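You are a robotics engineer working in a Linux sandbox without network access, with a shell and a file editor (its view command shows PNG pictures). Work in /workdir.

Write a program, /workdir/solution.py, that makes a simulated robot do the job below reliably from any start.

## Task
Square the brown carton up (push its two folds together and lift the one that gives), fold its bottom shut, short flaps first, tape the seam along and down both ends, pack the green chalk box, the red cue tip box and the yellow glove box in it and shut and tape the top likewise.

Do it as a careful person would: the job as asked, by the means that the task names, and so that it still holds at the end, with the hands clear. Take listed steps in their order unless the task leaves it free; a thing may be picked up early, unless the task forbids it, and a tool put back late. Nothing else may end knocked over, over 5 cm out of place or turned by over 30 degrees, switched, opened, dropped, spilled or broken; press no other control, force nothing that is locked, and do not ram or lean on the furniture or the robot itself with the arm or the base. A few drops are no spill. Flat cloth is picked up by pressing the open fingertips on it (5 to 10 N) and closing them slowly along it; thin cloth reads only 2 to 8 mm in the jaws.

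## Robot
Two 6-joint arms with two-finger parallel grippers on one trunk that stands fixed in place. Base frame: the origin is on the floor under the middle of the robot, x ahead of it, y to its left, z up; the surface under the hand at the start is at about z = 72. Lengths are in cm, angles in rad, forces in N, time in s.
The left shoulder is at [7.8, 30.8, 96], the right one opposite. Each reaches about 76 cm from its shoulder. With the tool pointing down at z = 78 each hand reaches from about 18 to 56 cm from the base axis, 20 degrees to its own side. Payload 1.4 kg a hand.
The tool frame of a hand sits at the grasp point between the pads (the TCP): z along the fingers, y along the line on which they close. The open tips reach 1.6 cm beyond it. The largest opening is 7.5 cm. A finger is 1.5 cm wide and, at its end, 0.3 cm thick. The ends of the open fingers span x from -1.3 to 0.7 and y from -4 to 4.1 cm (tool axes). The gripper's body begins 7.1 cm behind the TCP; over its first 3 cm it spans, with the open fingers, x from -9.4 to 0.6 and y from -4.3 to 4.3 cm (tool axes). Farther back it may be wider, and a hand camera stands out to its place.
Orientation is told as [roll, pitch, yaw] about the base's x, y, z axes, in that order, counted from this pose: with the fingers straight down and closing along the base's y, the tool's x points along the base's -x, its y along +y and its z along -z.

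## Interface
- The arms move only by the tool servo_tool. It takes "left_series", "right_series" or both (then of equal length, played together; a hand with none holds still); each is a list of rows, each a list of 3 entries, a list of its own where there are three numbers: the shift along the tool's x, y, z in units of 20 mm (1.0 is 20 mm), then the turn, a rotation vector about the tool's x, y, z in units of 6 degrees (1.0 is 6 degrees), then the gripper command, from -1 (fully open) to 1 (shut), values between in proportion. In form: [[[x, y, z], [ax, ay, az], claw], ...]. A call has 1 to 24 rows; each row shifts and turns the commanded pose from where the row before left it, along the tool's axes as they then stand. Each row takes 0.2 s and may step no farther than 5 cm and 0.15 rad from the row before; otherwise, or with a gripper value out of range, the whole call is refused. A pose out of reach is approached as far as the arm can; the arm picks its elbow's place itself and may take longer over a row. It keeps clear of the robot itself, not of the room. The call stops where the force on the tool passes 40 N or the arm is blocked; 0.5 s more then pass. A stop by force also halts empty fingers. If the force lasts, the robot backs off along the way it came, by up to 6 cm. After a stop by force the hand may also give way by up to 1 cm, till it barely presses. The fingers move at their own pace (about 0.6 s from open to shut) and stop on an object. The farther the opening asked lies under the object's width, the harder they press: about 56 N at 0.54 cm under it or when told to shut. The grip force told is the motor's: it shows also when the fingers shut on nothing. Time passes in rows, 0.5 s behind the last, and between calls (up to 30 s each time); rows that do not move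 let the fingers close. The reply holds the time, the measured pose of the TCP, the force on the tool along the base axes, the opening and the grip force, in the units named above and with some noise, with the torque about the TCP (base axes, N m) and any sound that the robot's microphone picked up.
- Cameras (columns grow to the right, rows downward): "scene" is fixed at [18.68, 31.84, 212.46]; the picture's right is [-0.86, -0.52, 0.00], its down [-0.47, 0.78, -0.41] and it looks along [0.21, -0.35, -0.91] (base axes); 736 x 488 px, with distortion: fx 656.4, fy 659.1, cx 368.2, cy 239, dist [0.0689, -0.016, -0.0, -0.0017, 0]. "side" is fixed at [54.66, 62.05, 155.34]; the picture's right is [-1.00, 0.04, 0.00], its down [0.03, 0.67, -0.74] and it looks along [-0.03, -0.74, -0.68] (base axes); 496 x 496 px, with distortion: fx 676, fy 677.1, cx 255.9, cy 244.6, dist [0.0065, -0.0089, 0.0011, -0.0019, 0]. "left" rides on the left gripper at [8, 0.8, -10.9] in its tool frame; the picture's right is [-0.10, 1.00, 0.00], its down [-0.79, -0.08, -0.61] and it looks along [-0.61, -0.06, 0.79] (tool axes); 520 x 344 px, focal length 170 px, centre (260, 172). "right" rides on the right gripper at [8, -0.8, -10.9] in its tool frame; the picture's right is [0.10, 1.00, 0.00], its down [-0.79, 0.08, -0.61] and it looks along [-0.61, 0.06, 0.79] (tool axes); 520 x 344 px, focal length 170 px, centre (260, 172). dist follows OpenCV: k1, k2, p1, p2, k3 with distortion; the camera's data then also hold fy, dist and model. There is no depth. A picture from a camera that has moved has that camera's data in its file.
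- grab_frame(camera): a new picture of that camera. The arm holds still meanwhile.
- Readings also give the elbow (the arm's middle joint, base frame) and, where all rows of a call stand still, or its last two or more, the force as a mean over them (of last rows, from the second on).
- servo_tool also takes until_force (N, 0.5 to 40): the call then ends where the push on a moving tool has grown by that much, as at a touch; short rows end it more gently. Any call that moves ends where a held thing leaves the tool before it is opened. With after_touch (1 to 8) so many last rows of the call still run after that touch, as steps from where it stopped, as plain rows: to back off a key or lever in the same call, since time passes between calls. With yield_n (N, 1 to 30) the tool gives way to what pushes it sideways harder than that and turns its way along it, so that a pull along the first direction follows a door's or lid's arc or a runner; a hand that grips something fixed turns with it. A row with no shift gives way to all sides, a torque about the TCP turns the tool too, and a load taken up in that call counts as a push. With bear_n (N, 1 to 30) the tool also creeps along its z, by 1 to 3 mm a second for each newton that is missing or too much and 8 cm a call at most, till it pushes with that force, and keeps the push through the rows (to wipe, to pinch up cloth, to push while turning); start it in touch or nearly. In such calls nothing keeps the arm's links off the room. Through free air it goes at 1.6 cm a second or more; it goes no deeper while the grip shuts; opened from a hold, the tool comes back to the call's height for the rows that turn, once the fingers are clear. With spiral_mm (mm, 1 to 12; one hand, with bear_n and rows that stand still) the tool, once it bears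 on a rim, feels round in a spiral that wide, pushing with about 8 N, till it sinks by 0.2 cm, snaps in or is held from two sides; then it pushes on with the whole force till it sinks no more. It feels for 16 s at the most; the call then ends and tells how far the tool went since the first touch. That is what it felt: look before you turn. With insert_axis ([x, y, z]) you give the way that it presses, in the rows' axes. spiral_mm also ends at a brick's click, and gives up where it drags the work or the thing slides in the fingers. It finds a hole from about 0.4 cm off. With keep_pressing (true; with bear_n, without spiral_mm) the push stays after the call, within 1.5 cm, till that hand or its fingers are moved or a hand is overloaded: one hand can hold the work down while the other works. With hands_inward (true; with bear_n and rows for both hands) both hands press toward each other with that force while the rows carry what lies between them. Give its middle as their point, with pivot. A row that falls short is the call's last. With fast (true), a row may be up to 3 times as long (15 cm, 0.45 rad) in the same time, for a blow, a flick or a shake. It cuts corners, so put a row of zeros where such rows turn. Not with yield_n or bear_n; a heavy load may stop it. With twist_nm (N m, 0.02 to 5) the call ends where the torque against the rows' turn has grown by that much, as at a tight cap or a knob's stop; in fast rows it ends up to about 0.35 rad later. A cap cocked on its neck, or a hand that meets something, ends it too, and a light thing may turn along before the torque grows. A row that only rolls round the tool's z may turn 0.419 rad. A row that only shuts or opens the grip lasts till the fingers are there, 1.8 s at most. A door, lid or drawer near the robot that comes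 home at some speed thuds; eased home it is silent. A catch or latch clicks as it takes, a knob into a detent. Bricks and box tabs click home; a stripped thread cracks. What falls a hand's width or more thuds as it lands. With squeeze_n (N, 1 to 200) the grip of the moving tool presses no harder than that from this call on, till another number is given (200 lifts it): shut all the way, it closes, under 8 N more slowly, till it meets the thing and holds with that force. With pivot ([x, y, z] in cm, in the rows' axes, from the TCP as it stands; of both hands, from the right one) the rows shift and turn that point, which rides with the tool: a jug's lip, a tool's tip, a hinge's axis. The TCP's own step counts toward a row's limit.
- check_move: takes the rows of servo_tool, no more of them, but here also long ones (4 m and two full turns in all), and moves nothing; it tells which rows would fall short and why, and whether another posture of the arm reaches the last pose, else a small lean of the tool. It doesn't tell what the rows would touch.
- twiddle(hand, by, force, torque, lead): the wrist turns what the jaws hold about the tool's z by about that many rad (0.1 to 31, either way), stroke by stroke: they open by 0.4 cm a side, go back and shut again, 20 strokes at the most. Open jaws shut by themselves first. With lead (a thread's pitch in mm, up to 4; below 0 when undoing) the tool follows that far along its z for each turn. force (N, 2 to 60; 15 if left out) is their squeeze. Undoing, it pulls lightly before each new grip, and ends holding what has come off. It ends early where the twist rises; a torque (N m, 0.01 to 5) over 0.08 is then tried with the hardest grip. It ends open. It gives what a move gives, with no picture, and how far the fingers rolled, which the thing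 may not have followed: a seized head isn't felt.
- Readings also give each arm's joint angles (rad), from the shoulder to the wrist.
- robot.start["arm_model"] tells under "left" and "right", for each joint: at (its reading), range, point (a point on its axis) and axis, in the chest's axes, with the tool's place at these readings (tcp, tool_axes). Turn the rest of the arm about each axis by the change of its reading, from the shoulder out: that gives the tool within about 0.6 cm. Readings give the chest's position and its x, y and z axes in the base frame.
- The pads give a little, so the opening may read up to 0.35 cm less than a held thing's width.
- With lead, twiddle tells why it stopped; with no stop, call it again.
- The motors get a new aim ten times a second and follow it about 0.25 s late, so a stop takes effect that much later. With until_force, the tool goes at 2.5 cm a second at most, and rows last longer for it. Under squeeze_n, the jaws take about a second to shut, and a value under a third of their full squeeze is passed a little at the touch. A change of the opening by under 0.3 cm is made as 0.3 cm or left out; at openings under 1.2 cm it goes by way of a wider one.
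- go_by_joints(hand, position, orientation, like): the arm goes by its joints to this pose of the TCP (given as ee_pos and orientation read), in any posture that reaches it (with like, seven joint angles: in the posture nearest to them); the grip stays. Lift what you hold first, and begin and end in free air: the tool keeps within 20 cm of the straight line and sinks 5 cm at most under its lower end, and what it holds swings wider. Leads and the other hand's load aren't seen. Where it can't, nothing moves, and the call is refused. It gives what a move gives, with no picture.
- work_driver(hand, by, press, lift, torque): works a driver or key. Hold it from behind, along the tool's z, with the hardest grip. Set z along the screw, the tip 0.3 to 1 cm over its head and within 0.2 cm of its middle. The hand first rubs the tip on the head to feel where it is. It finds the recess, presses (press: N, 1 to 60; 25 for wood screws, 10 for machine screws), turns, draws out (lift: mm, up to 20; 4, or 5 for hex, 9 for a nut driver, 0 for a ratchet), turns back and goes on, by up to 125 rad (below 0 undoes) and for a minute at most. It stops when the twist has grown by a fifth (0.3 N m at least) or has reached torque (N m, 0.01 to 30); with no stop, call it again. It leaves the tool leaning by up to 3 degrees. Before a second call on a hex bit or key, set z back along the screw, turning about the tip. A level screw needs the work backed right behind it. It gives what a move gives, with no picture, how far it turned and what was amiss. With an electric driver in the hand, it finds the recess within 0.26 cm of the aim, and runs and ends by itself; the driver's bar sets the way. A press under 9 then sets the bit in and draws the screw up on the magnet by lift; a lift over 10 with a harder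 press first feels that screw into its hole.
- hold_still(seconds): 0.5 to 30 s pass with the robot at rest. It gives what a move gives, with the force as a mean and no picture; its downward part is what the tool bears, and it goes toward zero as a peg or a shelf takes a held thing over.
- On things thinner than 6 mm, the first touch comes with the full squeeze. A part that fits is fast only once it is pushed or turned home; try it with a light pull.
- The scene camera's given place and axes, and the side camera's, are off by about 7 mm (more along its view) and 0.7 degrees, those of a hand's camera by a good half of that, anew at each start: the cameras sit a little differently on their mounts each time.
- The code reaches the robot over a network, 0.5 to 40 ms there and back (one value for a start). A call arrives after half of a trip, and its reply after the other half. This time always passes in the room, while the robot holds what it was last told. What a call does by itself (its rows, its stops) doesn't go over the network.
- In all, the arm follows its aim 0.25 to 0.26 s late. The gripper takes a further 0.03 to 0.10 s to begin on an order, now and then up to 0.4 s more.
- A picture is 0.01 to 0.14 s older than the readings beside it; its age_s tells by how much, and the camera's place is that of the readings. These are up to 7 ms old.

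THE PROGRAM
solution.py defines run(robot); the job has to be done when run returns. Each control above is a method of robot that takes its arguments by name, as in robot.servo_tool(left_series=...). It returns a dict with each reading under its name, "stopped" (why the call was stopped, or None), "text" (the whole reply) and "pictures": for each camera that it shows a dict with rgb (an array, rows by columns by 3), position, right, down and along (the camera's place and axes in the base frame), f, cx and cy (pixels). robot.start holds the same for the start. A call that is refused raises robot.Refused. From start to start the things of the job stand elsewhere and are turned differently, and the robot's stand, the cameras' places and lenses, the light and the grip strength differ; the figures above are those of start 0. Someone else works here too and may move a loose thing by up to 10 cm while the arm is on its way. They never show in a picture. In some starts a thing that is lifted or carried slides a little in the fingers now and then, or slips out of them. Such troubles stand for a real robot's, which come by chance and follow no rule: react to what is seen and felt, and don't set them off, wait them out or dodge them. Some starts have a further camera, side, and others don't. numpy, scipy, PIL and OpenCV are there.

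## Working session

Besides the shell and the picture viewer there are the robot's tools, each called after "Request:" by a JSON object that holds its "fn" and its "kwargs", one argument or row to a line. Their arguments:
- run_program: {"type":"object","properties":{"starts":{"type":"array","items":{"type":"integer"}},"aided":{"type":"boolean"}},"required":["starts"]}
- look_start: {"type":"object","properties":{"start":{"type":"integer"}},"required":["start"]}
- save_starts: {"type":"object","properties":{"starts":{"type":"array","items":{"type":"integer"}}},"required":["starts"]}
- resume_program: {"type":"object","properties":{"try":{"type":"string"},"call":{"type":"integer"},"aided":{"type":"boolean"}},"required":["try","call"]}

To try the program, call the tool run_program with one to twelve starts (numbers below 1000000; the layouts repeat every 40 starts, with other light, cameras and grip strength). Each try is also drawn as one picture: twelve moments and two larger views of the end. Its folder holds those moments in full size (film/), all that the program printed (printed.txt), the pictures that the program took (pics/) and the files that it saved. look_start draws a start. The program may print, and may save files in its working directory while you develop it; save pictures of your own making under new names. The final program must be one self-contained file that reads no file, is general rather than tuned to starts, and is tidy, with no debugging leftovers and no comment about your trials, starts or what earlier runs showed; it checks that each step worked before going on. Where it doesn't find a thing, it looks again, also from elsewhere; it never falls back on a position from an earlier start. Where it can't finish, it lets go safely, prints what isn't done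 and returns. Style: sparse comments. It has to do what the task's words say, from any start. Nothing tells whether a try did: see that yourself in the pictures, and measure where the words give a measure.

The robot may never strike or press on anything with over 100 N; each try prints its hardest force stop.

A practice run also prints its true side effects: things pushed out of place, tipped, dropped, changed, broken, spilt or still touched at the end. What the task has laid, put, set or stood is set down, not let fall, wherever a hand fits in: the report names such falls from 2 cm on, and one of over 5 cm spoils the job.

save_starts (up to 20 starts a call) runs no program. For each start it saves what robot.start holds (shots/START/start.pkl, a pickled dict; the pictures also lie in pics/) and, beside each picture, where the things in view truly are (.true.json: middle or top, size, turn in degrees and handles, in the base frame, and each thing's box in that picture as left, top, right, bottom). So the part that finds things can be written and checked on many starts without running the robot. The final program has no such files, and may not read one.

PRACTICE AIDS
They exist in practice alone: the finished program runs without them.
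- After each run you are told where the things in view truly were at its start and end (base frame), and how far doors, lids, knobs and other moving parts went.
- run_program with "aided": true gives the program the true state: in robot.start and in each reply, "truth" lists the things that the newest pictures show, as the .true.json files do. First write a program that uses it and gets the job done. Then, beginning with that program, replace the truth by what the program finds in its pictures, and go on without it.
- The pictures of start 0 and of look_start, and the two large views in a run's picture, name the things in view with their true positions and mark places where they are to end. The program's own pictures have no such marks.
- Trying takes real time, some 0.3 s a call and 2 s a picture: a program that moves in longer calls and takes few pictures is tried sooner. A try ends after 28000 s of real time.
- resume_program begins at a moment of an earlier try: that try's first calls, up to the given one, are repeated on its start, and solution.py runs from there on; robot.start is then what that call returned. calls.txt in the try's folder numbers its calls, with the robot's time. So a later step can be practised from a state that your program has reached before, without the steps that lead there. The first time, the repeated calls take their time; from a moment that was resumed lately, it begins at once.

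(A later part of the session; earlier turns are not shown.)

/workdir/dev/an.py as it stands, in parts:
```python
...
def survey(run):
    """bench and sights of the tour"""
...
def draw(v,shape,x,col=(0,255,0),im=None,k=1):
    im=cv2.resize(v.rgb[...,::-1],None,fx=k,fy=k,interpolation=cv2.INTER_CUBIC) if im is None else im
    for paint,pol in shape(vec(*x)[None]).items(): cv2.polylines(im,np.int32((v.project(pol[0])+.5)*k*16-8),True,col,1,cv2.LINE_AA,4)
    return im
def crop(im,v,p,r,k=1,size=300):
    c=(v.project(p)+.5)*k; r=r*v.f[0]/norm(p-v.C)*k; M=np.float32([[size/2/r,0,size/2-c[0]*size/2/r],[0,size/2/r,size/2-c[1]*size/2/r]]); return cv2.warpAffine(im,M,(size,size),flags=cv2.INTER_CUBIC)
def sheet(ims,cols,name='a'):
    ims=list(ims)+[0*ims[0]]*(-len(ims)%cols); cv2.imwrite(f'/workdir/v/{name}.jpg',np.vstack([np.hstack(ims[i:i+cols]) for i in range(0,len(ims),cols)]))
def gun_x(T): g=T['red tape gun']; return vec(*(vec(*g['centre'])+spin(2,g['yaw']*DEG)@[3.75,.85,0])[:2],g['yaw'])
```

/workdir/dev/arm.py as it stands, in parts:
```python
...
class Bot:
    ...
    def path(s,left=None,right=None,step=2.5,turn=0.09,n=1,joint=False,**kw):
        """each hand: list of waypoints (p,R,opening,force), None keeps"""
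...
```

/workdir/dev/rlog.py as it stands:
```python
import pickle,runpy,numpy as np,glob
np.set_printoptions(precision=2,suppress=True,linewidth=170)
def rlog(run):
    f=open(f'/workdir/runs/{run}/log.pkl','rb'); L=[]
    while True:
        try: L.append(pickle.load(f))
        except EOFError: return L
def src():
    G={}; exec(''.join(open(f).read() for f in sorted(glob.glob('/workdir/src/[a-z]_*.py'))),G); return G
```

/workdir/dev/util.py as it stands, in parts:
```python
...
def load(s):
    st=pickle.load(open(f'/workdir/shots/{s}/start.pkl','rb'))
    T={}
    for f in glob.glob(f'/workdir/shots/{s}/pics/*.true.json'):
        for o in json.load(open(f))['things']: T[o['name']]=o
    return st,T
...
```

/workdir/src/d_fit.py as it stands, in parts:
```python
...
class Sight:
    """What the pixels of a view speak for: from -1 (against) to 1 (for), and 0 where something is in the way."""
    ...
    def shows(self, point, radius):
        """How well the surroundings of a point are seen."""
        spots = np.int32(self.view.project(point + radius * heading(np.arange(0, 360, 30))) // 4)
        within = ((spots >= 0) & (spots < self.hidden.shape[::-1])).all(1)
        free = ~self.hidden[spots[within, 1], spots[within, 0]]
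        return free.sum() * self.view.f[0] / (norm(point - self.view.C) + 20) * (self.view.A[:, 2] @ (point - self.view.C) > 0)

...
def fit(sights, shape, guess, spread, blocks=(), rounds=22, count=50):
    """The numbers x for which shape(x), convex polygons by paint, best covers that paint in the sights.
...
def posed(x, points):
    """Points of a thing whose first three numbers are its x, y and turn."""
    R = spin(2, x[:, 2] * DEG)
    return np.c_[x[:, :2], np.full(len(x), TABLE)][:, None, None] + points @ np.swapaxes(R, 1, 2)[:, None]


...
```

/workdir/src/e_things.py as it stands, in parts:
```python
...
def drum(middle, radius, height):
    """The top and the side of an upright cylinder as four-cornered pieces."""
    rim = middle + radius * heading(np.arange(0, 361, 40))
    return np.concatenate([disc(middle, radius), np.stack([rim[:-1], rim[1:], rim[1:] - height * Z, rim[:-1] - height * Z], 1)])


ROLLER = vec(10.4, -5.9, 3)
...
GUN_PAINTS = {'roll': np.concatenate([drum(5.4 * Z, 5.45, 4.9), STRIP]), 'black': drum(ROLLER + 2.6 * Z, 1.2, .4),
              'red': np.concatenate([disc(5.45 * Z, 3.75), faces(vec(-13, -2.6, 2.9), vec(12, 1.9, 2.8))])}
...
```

```bash
cd /workdir; cat dev/tail.py dev/mk.sh dev/build.py dev/an.py dev/ed.py dev/dry.py; ls runs | tail -12; cat /tmp/sq.py
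```

```text
# ================================================================ dev tail: trace, truth comparison, checkpoints
import pickle,time,os,glob,traceback
np.set_printoptions(precision=1,suppress=True,linewidth=200)
GL=globals()
def fm(x): return '['+' '.join('%.1f'%v for v in np.ravel(x))+']'
class Logged:
    def __init__(s,r):
        s.r=r; s.start=r.start; s.Refused=r.Refused; s.n=0; s.t=r.start.get('t',0); s.f=open('log.pkl','wb'); s.tr=open('trace.txt','w'); s.T={}; s.see(r.start); s.shots=[]
    def say(s,*a): print('%4d %5.0f'%(s.n,s.t),*a,file=s.tr,flush=True)
    def see(s,r):
        t=r.get('truth') or []
        for o in (t['things'] if isinstance(t,dict) else t): s.T[o['name']]=dict(o,call=s.n)
    def dump(s,*a): pickle.dump(a,s.f); s.f.flush()
    def __getattr__(s,name):
        def call(**k):
            r=getattr(s.r,name)(**k); s.n+=1; s.see(r); s.t=r.get('t',s.t)
            s.dump(s.n,name,k,{a:b for a,b in r.items() if a not in('pictures','truth','text')})
            odd=[(key,v) for key,v in r.items() if 'out of reach' in key or key in('stopped','heard') and v]
            if odd: s.say('     !',str(odd)[:260])
            return r
        return call
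def true_x(thing,T):
    if isinstance(thing,Box):
        o=[v for k,v in T.items() if k.startswith(thing.paint) and k.endswith('box') and k.split()[1] in('chalk','cue','glove')][0]
        return vec(*o['centre'][:2],thing.x[2]+wrap(o['yaw']-thing.x[2],180)),'z%.1f tilt%d'%(o['centre'][2]-72,o['tilt']),o['call']
    if isinstance(thing,Gun):
        g=T['red tape gun']; return vec(*(vec(*g['centre'])+spin(2,g['yaw']*DEG)@[3.75,.85,0])[:2],g['yaw']),'z%.1f tilt%d'%(g['centre'][2]-72,g['tilt']),g['call']
    f,b=T['brown carton'],T['brown carton back wall']; now=180-b['now']
    if isinstance(thing,Lying): return vec(*f['centre'][:2],f['yaw'],now),'tilt%d'%f['tilt'],min(f['call'],b['call'])
    m=(vec(*f['centre'])+b['centre'])/2; phi=thing.x[2]+wrap(f['yaw']-thing.x[2],180); w=vec(*f['centre'])-b['centre']; w*=np.sign(w@heading(phi-90)); a=[np.nan]*4
    for k,o in T.items():
        if k.endswith(('top' if thing.upright else 'bottom')+' flap'):
            d=vec(*o['pivot'])-m
            a[(0 if d@heading(phi)>0 else 1) if k.split()[2] in('left','right') else (2 if d@heading(phi-90)>0 else 3)]=o['now']
    return vec(*m[:2],phi,wrap(bearing(w)-phi+90),*a),'z%.1f tilt%d'%(m[2]-72,f['tilt']),min(f['call'],b['call'])
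def versus(L,thing):
    try: x,more,call=true_x(thing,L.T); return 'err %s %s%s'%(fm(thing.x-x),more,' (old %d)'%call if call<L.n-3 else '')
    except Exception as e: return ''
class Saver(pickle.Pickler):
    def persistent_id(s,o):
        if isinstance(o,type) and GL.get(o.__name__) is o and o.__module__==Job.__module__: return o.__name__
        if isinstance(o,Logged): return 'robot'
class Loader(pickle.Unpickler):
    def persistent_load(s,k): return s.robot if k=='robot' else GL[k]
def instrument(L,job):
    def wrapm(cls,name,f): old=getattr(cls,name); setattr(cls,name,lambda *a,**k:f(old,*a,**k))
    def shoot(old,e,cam):
        v=old(e,cam); v.n=L.n; L.dump(L.n,'view',dict(v.__dict__,rgb=cv2.imencode('.png',v.rgb)[1]),None); return v
    wrapm(Eyes,'shoot',shoot)
    def play(old,a,*x,**k):
        try: return old(a,*x,**k)
        finally: L.dump(L.n,'state',{h:(a.aim[h],a.sent[h],a.drag[h],a.wrench[h],a.angles(h),a.load[h].weight) for h in x[0]},None)
    wrapm(Arms,'play',play)
    fits=[]; oldfit=GL['fit']
    def newfit(*a,**k): r=oldfit(*a,**k); fits.append(r); return r
    GL['fit']=newfit
    def glance(old,b,thing,*a,**k):
        fits.clear(); before=thing.x.copy(); t=time.process_time(); r=old(b,thing,*a,**k)
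        L.say('  see',thing.name,'None' if r is None else 'off%.1f'%r,fm(thing.x),versus(L,thing),*('f%.2f/%.1f'%(f.fill,f.seen) for f in (fits if len(fits)<3 else [fits[0],fits[-1]])),'cpu%.1f'%(time.process_time()-t))
        L.dump(L.n,'glance',dict(cls=type(thing).__name__,d=dict(thing.__dict__),before=before,args=a,blocks=b.blocks(thing),white=b.white,T=L.T,OFFSET=dict(OFFSET),SHIFT=dict(SHIFT)),r); return r
    wrapm(Bench,'glance',glance)
    def find(old,b,thing,*a):
        fits.clear(); r=old(b,thing,*a); L.say('  find',thing.name,fm(thing.x),versus(L,thing),'f%.2f/%.1f'%fits[-1][1:3] if fits else ''); return r
    wrapm(Bench,'find',find)
    def perform(old,j,thing,planner):
        def p():
            t=time.process_time(); plan=planner(); name=plan.act.__qualname__.split('.')[0]; L.say(' plan',name,*plan.ready,'room%.1f cpu%.1f'%(plan.room,time.process_time()-t))
            def act(arms): L.say(' ACT',name); r=plan.act(arms); L.say(' done',name); return r
            return plan._replace(act=act)
        return old(j,thing,p)
    wrapm(Job,'perform',perform)
    def until(old,j,done,act,*a,**k):
        def act2():
            L.mark()
            try: return act()
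            except Trouble as e: L.say(' TROUBLE',e,'@',' < '.join('%s:%d'%(f.name,f.lineno) for f in traceback.extract_tb(e.__traceback__)[::-1] if f.name not in('<lambda>','act2'))[:150]); raise
        return old(j,done,act2,*a,**k)
    wrapm(Job,'until',until)
    def mark():
        with open('ck%04d.pkl'%L.n,'wb') as f: Saver(f).dump(dict(job=job,step=L.step,n=L.n,t=L.t,T=L.T,OFFSET=dict(OFFSET),SHIFT=dict(SHIFT)))
    L.mark=mark
def run(robot):
    L=Logged(robot); L.step=0
    if robot.start.get('t',0)>1:
        def same(f):
            u=Loader(open(f,'rb')); u.robot=L; d=u.load(); return d if abs(d['t']-robot.start['t'])<.3 else None
        d=next(filter(None,map(same,sorted(glob.glob('/workdir/runs/%s_start%s/ck*.pkl'%(RESUME,os.getcwd().split('start')[-1]))))))
        job=d['job']; L.step=d['step']; L.n=d['n']; L.T={**d['T'],**L.T}; OFFSET.update(d['OFFSET']); SHIFT.update(d['SHIFT'])
    else: job=Job(L)
    instrument(L,job); steps=job.steps(); GL['L']=L
    for i,(name,step) in list(enumerate(steps))[L.step:UPTO]:
        L.step=i; L.say('STEP',i,name); L.mark()
        try: step()
        except Trouble as e:
            L.say('STOPPED',e); print('STOPPED',name,':',str(e)[:150],'t%.0f'%L.t); job.let_go(); return
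        except Exception:
            L.say('CRASH',traceback.format_exc()); print('CRASH',name,traceback.format_exc()[-300:]); return
        if i==0: L.say('  corner',fm(job.bench.corner),fm([bearing(job.bench.inward[0])]),'offsets',*(fm(OFFSET[h]/DEG) for h in HANDS),'fixed',len(job.bench.fixed))
    L.step+=1; L.mark(); L.say('END'); print('END t%.0f'%L.t)
#!/bin/bash
# mk.sh [UPTO] [RESUME run] : build solution.py with the dev tail
cd /workdir; echo -e "\nUPTO=${1:-99}; RESUME='${2:-}'" > /tmp/cfg.py; python3 dev/build.py dev/tail.py /tmp/cfg.py "${@:3}"; python3 -m py_compile solution.py
"""build.py [tail.py]: join src/*.py (and a dev tail) into solution.py"""
import sys,glob
open('/workdir/solution.py','w').write(''.join(open(f).read() for f in sorted(glob.glob('/workdir/src/[a-z]_*.py'))+sys.argv[1:]).rstrip()+'\n')
import sys,os,pickle,glob,re; sys.path.insert(0,'/workdir/dev')
os.environ['OMP_NUM_THREADS']=os.environ['OPENBLAS_NUM_THREADS']='1'
from rlog import src,rlog
import numpy as np
GG=src(); globals().update(GG)
np.set_printoptions(precision=2,suppress=True,linewidth=190)
class Loader(pickle.Unpickler):
    def persistent_load(s,k): return None if k=='robot' else GG[k]
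def ck(run,n):
    f=[f for f in sorted(glob.glob(f'/workdir/runs/{run}/ck*.pkl')) if int(f[-8:-4])<=n][-1]
    d=Loader(open(f,'rb')).load(); OFFSET.update(d['OFFSET']); SHIFT.update(d['SHIFT']); return d
def calls(run): return {e[0]:e for e in rlog(run) if e[1] not in('view','glance','state')}
def q(r,h): return np.delete(r[h+'_joint angles'],2)
def views(run,L=None):
    out={}
    for e in L or rlog(run):
        if e[1]=='view': v=View.__new__(View); v.__dict__.update(e[2]); v.rgb=cv2.imdecode(v.rgb,1); out[e[0]]=v
    return out
def moves(run,a,b,hands=HANDS,frame_=None):
    """tip positions after calls a..b in a frame (origin, axes)"""
    ck(run,a); C=calls(run); o,A=frame_ or (0*Z,np.eye(3))
    for n in range(a,b+1):
        if n in C and 'left_joint angles' in C[n][3]:
            r=C[n][3]; s=''
            for h in hands: c=chain(h,q(r,h)+OFFSET[h]); s+=' %s tip%s F%s w%.1f'%(h[0],(c.P+c.R@TIP-o)@A,np.round(vec(*r[h+'_force'])@A),r[h+'_opening'])
            print(n,'%.0f'%r['t'],s)
    for h in hands: print(h,'z',c.R[:,2]@A if h==hands[-1] else chain(h,q(r,h)+OFFSET[h]).R[:,2]@A,'x',chain(h,q(r,h)+OFFSET[h]).R[:,0]@A)
def glances(run): return {e[0]:e[2] for e in rlog(run) if e[1]=='glance'}
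def flatframe(run,n):
    f=glances(run)[n]['T']['brown carton']; return vec(*f['centre'][:2],72),spin(2,f['yaw']*DEG)
def survey(run):
    """bench and sights of the tour"""
    d=ck(run,max(n for n in [int(f[-8:-4]) for f in glob.glob(f'/workdir/runs/{run}/ck*.pkl')] if n<60)); b=d['job'].bench; V=list(views(run).values())[:23]
    for v in V: v.C,v.A=v.told; OFFSET0={h:OFFSET[h].copy() for h in HANDS}
    S={h:SHIFT[h].copy() for h in HANDS}
    for v in V:
        if v.camera in HANDS:
            h=v.camera; at,axes=b.eyes.mount[h]; C,A=v.told; v.told=C,A
        v.C,v.A=b.eyes.locate(v,b.eyes.fix[v.camera])
    return d,b,[Sight(v,b.white[v.camera]) for v in V]
def draw(v,shape,x,col=(0,255,0),im=None,k=1):
    im=cv2.resize(v.rgb[...,::-1],None,fx=k,fy=k,interpolation=cv2.INTER_CUBIC) if im is None else im
    for paint,pol in shape(vec(*x)[None]).items(): cv2.polylines(im,np.int32((v.project(pol[0])+.5)*k*16-8),True,col,1,cv2.LINE_AA,4)
    return im
def crop(im,v,p,r,k=1,size=300):
    c=(v.project(p)+.5)*k; r=r*v.f[0]/norm(p-v.C)*k; M=np.float32([[size/2/r,0,size/2-c[0]*size/2/r],[0,size/2/r,size/2-c[1]*size/2/r]]); return cv2.warpAffine(im,M,(size,size),flags=cv2.INTER_CUBIC)
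def sheet(ims,cols,name='a'):
    ims=list(ims)+[0*ims[0]]*(-len(ims)%cols); cv2.imwrite(f'/workdir/v/{name}.jpg',np.vstack([np.hstack(ims[i:i+cols]) for i in range(0,len(ims),cols)]))
def gun_x(T): g=T['red tape gun']; return vec(*(vec(*g['centre'])+spin(2,g['yaw']*DEG)@[3.75,.85,0])[:2],g['yaw'])
def sub(p,*pairs):
    p='/workdir/'+p; s=open(p).read()
    for a,b in zip(pairs[::2],pairs[1::2]):
        assert a in s,(p,a); s=s.replace(a,b)
    open(p,'w').write(s)
def between(p,a,b,new):
    p='/workdir/'+p; s=open(p).read(); i=s.index(a); j=s.index(b,i) if b else len(s); open(p,'w').write(s[:i]+new+s[j:])
"""dry.py starts...: the job on a kinematic robot; perception returns what the steps expect"""
import sys,time,traceback,os; sys.path.insert(0,'/workdir/dev')
os.environ['OMP_NUM_THREADS']=os.environ['OPENBLAS_NUM_THREADS']='1'
from rlog import src
import util,numpy as np,pickle
G=src(); globals().update(G)
class Fake:
    class Refused(Exception): pass
    def __init__(s,n):
        st,s.T=util.load(n); s.start=st; s.t=0; s.calls=0; s.warn={}; s.tag=''
        s.q={h:np.delete(st[h+'_joint angles'],2) for h in HANDS}; s.c={h:chain(h,s.q[h])[:2] for h in HANDS}; s.o={h:7.5 for h in HANDS}
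    def read(s):
        r=dict(t=round(s.t,1),stopped=None,text='')
        for h in HANDS:
            a=s.job.arms; r.update({h+'_joint angles':np.insert(s.q[h],2,0),h+'_opening':s.o[h]})
        return r
    def servo_tool(s,left_series=None,right_series=None,**k):
        S={h:v for h,v in (('left',left_series),('right',right_series)) if v}; s.calls+=1
        for i in range(len(next(iter(S.values())))):
            for h,v in S.items():
                d,a,c=map(np.array,v[i]); p,R=s.c[h]
                assert norm(d)*2<5 and norm(a)*6*DEG<.15,('row too long',h,i,d,a)
                s.c[h]=(p+R@d*2,R@Rotation.from_rotvec(a*6*DEG).as_matrix()); s.o[h]=float((1-c)*3.75); s.q[h],m=joints(h,*s.c[h])
                if s.o[h]==0 and k.get('squeeze_n') in (15,200): s.o[h]=5 if k['squeeze_n']==15 else 2
                for n,x in (('limit',10*m+.1),('guard',guard(h,s.q[h],s.o[h])+.5)):
                    if x<0: key=s.tag+' '+h[0]+n; s.warn[key]=min(s.warn.get(key,0),round(float(x),1))
            x=apart(*[hull(chain(h,s.q[h])) for h in HANDS]); s.t+=.2
            if x<.3: key=s.tag+' arms'; s.warn[key]=min(s.warn.get(key,9),round(float(x),1))
        s.t+=.5; return s.read()
    def hold_still(s,seconds): s.t+=seconds; return s.read()
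G['print']=lambda *a:Fake.now.log.append('!'+str(a[-1])[:14].replace(' ','_'))
Arms.angles=lambda s,h: s.aim[h] if h in s.aim else np.delete(s.read[h+'_joint angles'],2)
Arms.reset=lambda s,h,f=Arms.reset:(f(s,h),s.unsure.update({h:False}))
edges=pickle.load(open('/workdir/dev/edges.pkl','rb'))
def survey(b):
    r=b.arms.robot; T=r.T; c,e,t=util.flat(T); b.carton.x=vec(*c[:2],bearing(e),2); g=T['red tape gun']
    b.gun.x=vec(*(vec(*g['centre'])+spin(2,g['yaw']*DEG)@[3.75,.85,0])[:2],g['yaw'])
    for box in b.boxes: o=[v for k,v in T.items() if k.startswith(box.paint) and k.endswith('box')][0]; box.x=vec(*o['centre'][:2],o['yaw'])
    for h in HANDS: b.arms.glide(**{h:[TOUR[h][-1]]})
    b.corner,away=edges[r.n]; L=T.get('carton leaflet'); tent=[]
    if L:
        w=heading(L['yaw']+90); al=np.cross(Z,w); mid=vec(*L['centre'][:2],TABLE)-9.64*w; slope=13.25*Z+4.82*w; back=4*unit(np.cross(slope,al)); back*=np.sign(back@w)
        tent=[block(mid+slope+back,22*al,slope,back),block(mid+15*w+13.25*Z,22*al,5*w,13.25*Z)]
    b.furnish(away,tent); b.loose=[b.carton,b.gun,*b.boxes]; b.fence()
Bench.survey=survey
def glance(b,thing,doubt=1): b.arms.robot.pics+=3; return 0
Bench.glance=glance
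def perform(job,thing,planner,f=Job.perform):
    def p():
        plan=planner(); r=job.arms.robot; name=plan.act.__qualname__.split('.')[0]; r.tag=name
        r.log.append('%s%s:%.1f'%(name[:5] if 'fold' not in name[:4] else name[8:13],thing.name[0] if isinstance(thing,Box) else '',plan.room)); return plan
    return f(job,thing,p)
Job.perform=perform
def one(n,upto=99):
    r=Fake.now=Fake(n); r.n=n; r.log=[]; r.pics=0; job=r.job=Job(r); t=time.time(); ok='ok'
    for i,(name,step) in enumerate(job.steps()[:upto]):
        r.tag=name
        try: step()
        except Trouble as e: ok='FAIL %s: %s'%(name,e); break
        except Exception: ok='CRASH '+name+traceback.format_exc()[-600:]; break
    print(n,ok,'t%.0f pics%d cpu%.0f'%(r.t,r.pics,time.time()-t),' '.join(r.log)[-330:],r.warn or '',flush=True); return job
if __name__=='__main__':
    for n in sys.argv[1:]: one(int(n),int(os.environ.get('UPTO',99)))
070_start3
070_start31
071_start14
072_start0
072_start13
072_start2
072_start3
073_start2
074_start2
075_start13
075_start2
075_start3

def trial(job,name,hl,hr,lean,lift,forces,inward=False):
    arms,bench,carton=job.arms,job.bench,job.bench.carton
    def planner():
        plan=squaring(carton,bench.blocks(carton)); e,t,_=carton.axes.T
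        Lr,R=plan.ready['left'].R,plan.ready['right'].R
        R=turn(t,lean)@R
        feet={'left':tcp(carton.at-13.1*e,Lr,-Z),'right':tcp(carton.at+28.2*e,R,-Z)}
        def shear():
            L.grab_frame(camera='scene'); T=L.T; o=max((T[k] for k in T if k.endswith('wall')),key=lambda o:o['call']); return o['now'] if o['now']<90 else 180-o['now']
        def tips(): return ' '.join(fm((arms.pose(h)[0]+arms.pose(h)[1]@TIP-carton.at-err[h])@carton.axes) for h in HANDS)+' zr'+fm(10*arms.pose('right')[1][:,2]@carton.axes)
        err={}
        def act(arms):
            arms.move(right=Way(R=R))
            arms.move(step=1, **{h: Way(p + 1.6 * Z) for h, p in feet.items()})
            arms.move(step=.3, **{h: Way(p - .5 * Z, force=-3 * Z) for h, p in feet.items()})
            error = {h: (arms.pose(h)[0] - p) * Z for h, p in feet.items()}; err.update(error)
            arms.move(step=.5, **{h: Way(p + error[h] + .25 * Z, force=0 * Z) for h, p in feet.items()})
            start = feet['right'] + error['right'] + hr * Z - 2 * e
            arms.move(step=.5, left=Way(feet['left'] + error['left'] + hl * Z + 1.6 * e), right=Way(start))
            down=3*Z*(hl<.2)
            arms.move(left=[Way(force=f * e - down) for f in (5, 14)], right=[Way(force=-f * e) for f in (5, 14)])
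            L.say('TRIAL',name,tips())
            arms.move(step=.6, right=Way(start + lift * Z)); res=[]
            try:
                for f in forces:
                    arms.move(left=Way(force=f * e - down), right=Way(force=-f * e+f*lift/37*-Z)); s=shear()
                    res.append('%d(%.0f,%.0f):%.1f'%(f,-vec(*arms.read['left_force'])@e,vec(*arms.read['right_force'])@e,s))
                    if s>9: break
            finally: L.say('TRIAL    ',*res,tips())
            arms.move(left=Way(force=10*e-down), right=Way(force=-10*e)); arms.move(step=.6,right=Way(start+.5*Z))
            arms.move(left=FREE,right=FREE); arms.move(left=Way(feet['left'] + 3 * Z), right=Way(feet['right'] + 3 * Z))
        return plan._replace(act=act)
    try: job.step(carton,planner)
    except Trouble as e: L.say('TRIAL trouble',e); job.let_go(); bench.look(carton)
def experiment(self):
    bench=self.bench
    goal = self.squaring_place(); self.clear(self.squaring_zone(goal))
    if bench.carton.gap(goal) > 1: self.step(bench.carton, lambda: dragging(bench.carton, goal, bench.blocks(bench.carton)))
    F=(14,17,20,22,24,26)
    for name,hl,hr,lean,lift in (('base',.15,.25,0,3),('high',.15,.75,0,3),('upright',.15,.25,-12,3),('lefthigh',.45,.25,0,3),('lift6',.15,.25,0,6)):
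        if bench.carton.x[3]<9: trial(self,name,hl,hr,lean,lift,F)
Job.square=experiment
```

```bash
cd /workdir; grep -h TRIAL runs/075_start2/trace.txt runs/075_start3/trace.txt runs/075_start13/trace.txt | cut -c1-220; python3 - <<'E'
import sys; sys.path.insert(0,'dev')
import util,json
st,T=util.load(2)
for k,o in T.items():
    if 'carton' in k and 'flap' not in k and 'leaf' not in k: print(k,{a:b for a,b in o.items() if a not in('name','box')})
E
```

```text
  63   120 TRIAL base [-11.9 0.8 0.7] [24.4 1.1 0.7] zr[-2.1 0.2 -9.8]
  72   126 TRIAL     14(16,12):2.0 17(17,16):2.0 20(21,18):2.0 22(16,18):13.2 [-11.2 0.9 0.7] [24.2 1.2 3.6] zr[-2.2 0.3 -9.7]
  92   154 TRIAL high [-11.7 0.9 0.6] [24.7 0.6 1.1] zr[-2.0 0.2 -9.8]
  99   158 TRIAL     14(13,13):2.0 17(18,15):2.7 20(22,19):13.1 [-11.0 1.1 0.7] [24.5 0.6 4.1] zr[-2.2 0.3 -9.8]
 119   186 TRIAL upright [-11.7 0.9 0.6] [24.8 0.4 0.5] zr[-0.0 -1.6 -9.9]
 130   192 TRIAL     14(17,13):2.0 17(15,17):2.0 20(18,19):2.0 22(22,20):2.0 24(20,22):12.6 [-11.0 1.1 0.6] [24.4 0.4 3.3] zr[-0.2 -1.5 -9.9]
 139   205 TRIAL trouble the arms have no room for it
 150   217 TRIAL trouble the arms have no room for it
  79   145 TRIAL base [-10.9 0.8 0.7] [25.8 -1.1 0.4] zr[-1.6 -1.8 -9.7]
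  91   152 TRIAL     14(15,12):2.0 17(17,16):2.0 20(19,18):2.0 22(19,21):2.0 24(21,23):2.2 [-11.1 0.9 0.6] [26.0 -2.1 3.7] zr[-1.4 -2.2 -9.6]
  91   152 TRIAL trouble stopped in row 2 (left hand): the force on the tool passed its limit at 40 N (the readings are from after the stop); the commanded pose is now the measured one
  76   138 TRIAL trouble right hand out of reach, approached as far as the arm can: row 7 (row 7: the arm would meet the robot's body; short by 0.3 cm and 0.0 rad)
 102   171 TRIAL high [-9.4 0.1 0.7] [23.6 0.2 1.9] zr[-2.6 -4.9 -8.4]
 115   178 TRIAL     14(1,-1):2.0 17(2,1):2.0 20(1,0):2.0 22(1,1):2.0 24(0,1):2.0 26(1,2):2.0 [1.6 -4.4 3.0] [16.8 3.9 6.8] zr[-5.5 -3.9 -7.4]
 124   192 TRIAL trouble the arms have no room for it
 135   203 TRIAL trouble the arms have no room for it
 146   214 TRIAL trouble the arms have no room for it
brown carton {'centre': [49.1, -1.1, 72.2], 'size': [22.0, 10.1, 0.4], 'yaw': -135.0, 'tilt': 0, 'foot_top_z': [72.0, 72.3]}
brown carton inside {'top': [46.0, 2.1, 79.8], 'size': [20.8, 13.8], 'yaw': -135.0}
brown carton back wall {'centre': [38.5, -11.7, 73.1], 'moves': 'turns', 'axis': [-0.71, 0.71, 0.0], 'pivot': [30.8, -19.4, 72.9], 'now': 178.0, 'shut_open': [90.0, 0.0]}
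brown carton left wall {'centre': [51.6, 1.4, 72.8], 'moves': 'turns', 'axis': [-0.71, 0.71, 0.0], 'pivot': [46.3, -3.9, 72.9], 'now': 2.0, 'shut_open': [90.0, 0.0]}
```

```bash
cd /workdir; grep -h "find\|corner" runs/075_start3/trace.txt | cut -c1-200; cat > /tmp/g.py <<'E'
from an import *
d,b,S=survey('075_start3'); g=b.gun; x=gun_x(d['T']); print(g.x,x)
blocks=b.blocks(g)[1:]
S=sorted(S,key=lambda s:-s.shows(g.at+4*Z,5))
for n in (6,10):
  for x0 in (g.x,x):
    f=fit(S[:n],g.shape,x0,g.spread,blocks); print(n,f)
ims=[]
for s in S[:8]:
    im=draw(s.view,g.shape,g.x,(0,0,255),k=2); im=draw(s.view,g.shape,x,(0,255,0),im,k=2); ims.append(crop(im,s.view,g.at,20,2,300))
sheet(ims,4)
E
PYTHONPATH=dev python3 /tmp/g.py
```

```text
   0     0 STEP 0 finding the things
  52    84   find carton [43.1 -15.4 -128.9 2.2] err [-0.1 -0.4 -0.9 0.2] tilt0 f0.97/4.6
  52    84   find tape gun [18.5 -45.0 -55.7] err [-0.5 -0.2 -18.7] z2.9 tilt0 f0.67/3.7
  52    84   find green box [35.4 9.0 69.1] err [0.3 -0.1 1.1] z1.4 tilt0 f0.57/4.4
  52    84   find red box [51.0 2.1 -32.7] err [0.1 -0.0 -0.7] z1.5 tilt0 f0.84/5.4
  52    84   find yellow box [65.3 -8.2 108.6] err [0.1 -0.2 -0.4] z1.7 tilt0 f0.82/6.3
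  52    84   corner [41.2 25.3 72.0] [-45.6] offsets [-0.2 0.4 0.2 -0.1 -1.8 -1.3] [-0.1 0.4 0.2 0.3 0.8 -0.4] fixed 5Traceback (most recent call last):
  File "/tmp/g.py", line 1, in <module>
    from an import *
  File "/workdir/dev/an.py", line 5, in <module>
    GG=src(); globals().update(GG)
  File "/workdir/dev/rlog.py", line 9, in src
    G={}; exec(''.join(open(f).read() for f in sorted(glob.glob('/workdir/src/[a-z]_*.py'))),G); return G
          ~~~~^^^^^^^^^^^^^^^^^^^^^^^^^^^^^^^^^^^^^^^^^^^^^^^^^^^^^^^^^^^^^^^^^^^^^^^^^^^^^^^^^
  File "<string>", line 6, in <module>
ModuleNotFoundError: No module named 'cv2'
```

View /workdir/v/a.jpg

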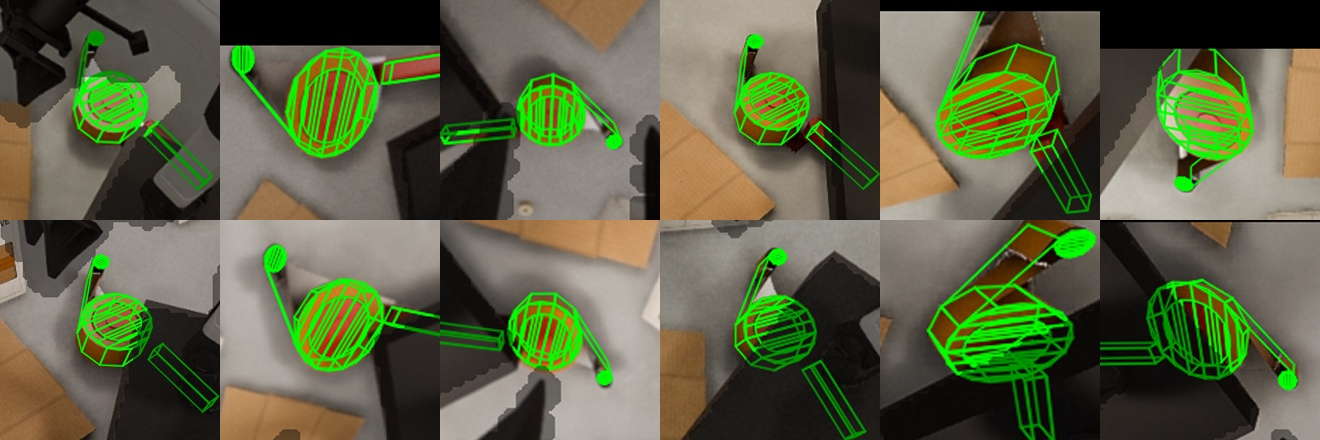

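```bash
cd /workdir; cat > dev/py <<'E'
#!/bin/bash
PYTHONPATH=/workdir/dev:$PYTHONPATH exec python3 "$@"
E
chmod +x dev/py; dev/py /tmp/g.py
```

```text
[ 18.47 -45.   -55.71] [ 19.01 -44.78 -37.  ]
6 Fit(x=array([ 18.49, -44.93, -38.22]), fill=np.float64(0.6200100583786908), seen=np.float64(3.7660690990424324), score=np.float64(634.0573131135286))
6 Fit(x=array([ 18.49, -44.92, -38.17]), fill=np.float64(0.62043978423604), seen=np.float64(3.7656049149095874), score=np.float64(631.2884961251226))
10 Fit(x=array([ 18.47, -45.04, -41.54]), fill=np.float64(0.580669535866454), seen=np.float64(6.46403398792786), score=np.float64(909.2721839535903))
10 Fit(x=array([ 18.48, -45.03, -41.37]), fill=np.float64(0.5790350499325797), seen=np.float64(6.44402044690401), score=np.float64(900.0638725175266))
```

View /workdir/v/a.jpg

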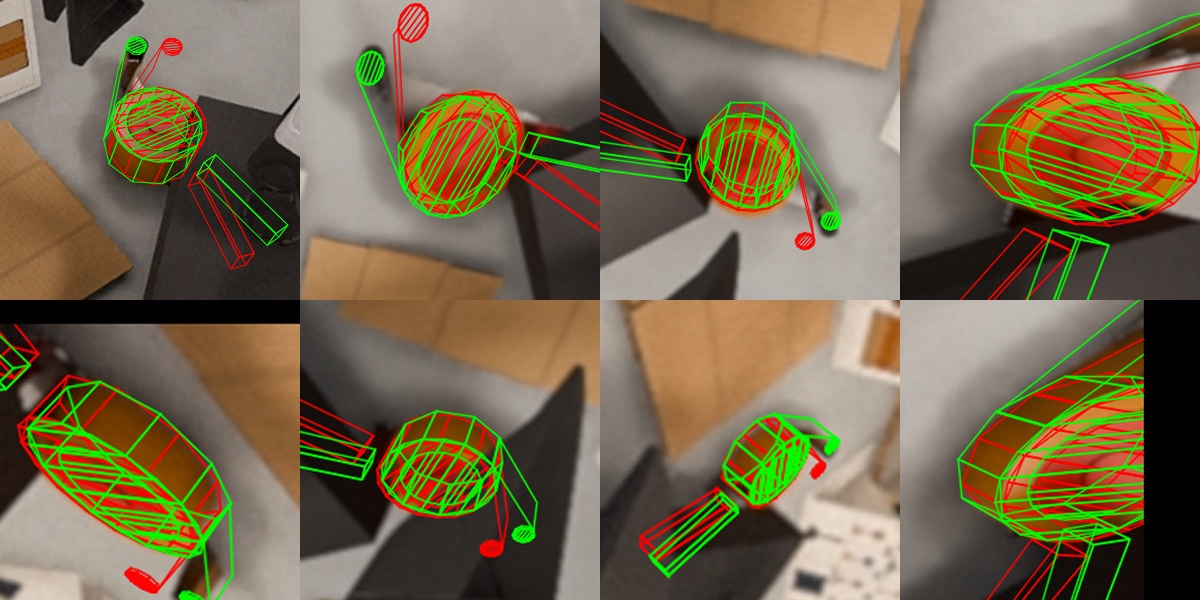

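```bash
cd /workdir; cat > /tmp/g.py <<'E'
from an import *
import sys
def variants(g):
    P=GUN_PAINTS
    yield 'now',P
    yield 'tall',dict(P,black=drum(ROLLER+2.6*Z,1.2,5))
    yield 'both',dict(P,dark=np.concatenate([drum(ROLLER+2.6*Z,1.3,5.2)]),black=P['black'])
lk=Sight.likeness
Sight.likeness=lambda s,p:(.5-s.level)/.12 if p=='dark' else lk(s,p)
for run in sys.argv[1:]:
  d,b,S=survey(run); g=b.gun; x=gun_x(d['T']); blocks=b.blocks(g)[1:]
  S=sorted(S,key=lambda s:-s.shows(g.at+4*Z,5))[:6]
  for name,P in variants(g):
    shape=lambda x:{k:posed(x,v) for k,v in P.items()}
    sc=np.array([fit(S,shape,[*g.x[:2],x[2]+dy],[1e-3]*3,blocks,1,15).score for dy in range(-32,33,4)])
    print(run,name,np.int32(sc-sc.max()))
E
dev/py /tmp/g.py 075_start3 075_start13 072_start0 075_start2
```

```text
075_start3 now [ -28  -20  -13  -10  -16  -21  -14   -3    0  -23  -50  -77 -103 -133 -162 -175 -179]
075_start3 tall [ -33  -23  -15  -12  -16  -19  -10    0   -1  -29  -61  -91 -118 -146 -173 -183 -188]
075_start3 both [-101  -92  -84  -80  -86  -84  -58  -21    0  -34  -91 -146 -189 -227 -257 -269 -272]
075_start13 now [-141 -135 -122 -100  -67  -39  -17    0   -1  -61 -122 -157 -167 -169 -167 -168 -171]
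075_start13 tall [-168 -161 -143 -111  -67  -25   -2    0  -16  -75 -135 -167 -175 -177 -176 -176 -177]
075_start13 both [-294 -298 -282 -248 -195 -137  -81  -27    0  -76 -167 -234 -266 -281 -292 -300 -309]
072_start0 now [-119 -110 -104  -96  -92  -90  -73  -33    0  -26  -81 -125 -158 -172 -180 -201 -217]
072_start0 tall [-125 -117 -110 -101  -95  -95  -76  -35    0  -27  -83 -134 -173 -194 -209 -231 -246]
072_start0 both [-160 -152 -143 -132 -123 -118  -91  -37    0  -38 -115 -181 -226 -247 -263 -292 -315]
075_start2 now [-333 -310 -258 -191 -119  -58  -17   -2    0  -55 -118 -168 -193 -211 -226 -233 -239]
075_start2 tall [-358 -336 -280 -206 -129  -60  -14    0   -4  -64 -127 -177 -203 -221 -238 -250 -258]
075_start2 both [-470 -447 -391 -316 -235 -156  -83  -30    0  -71 -164 -248 -296 -328 -354 -368 -377]
```

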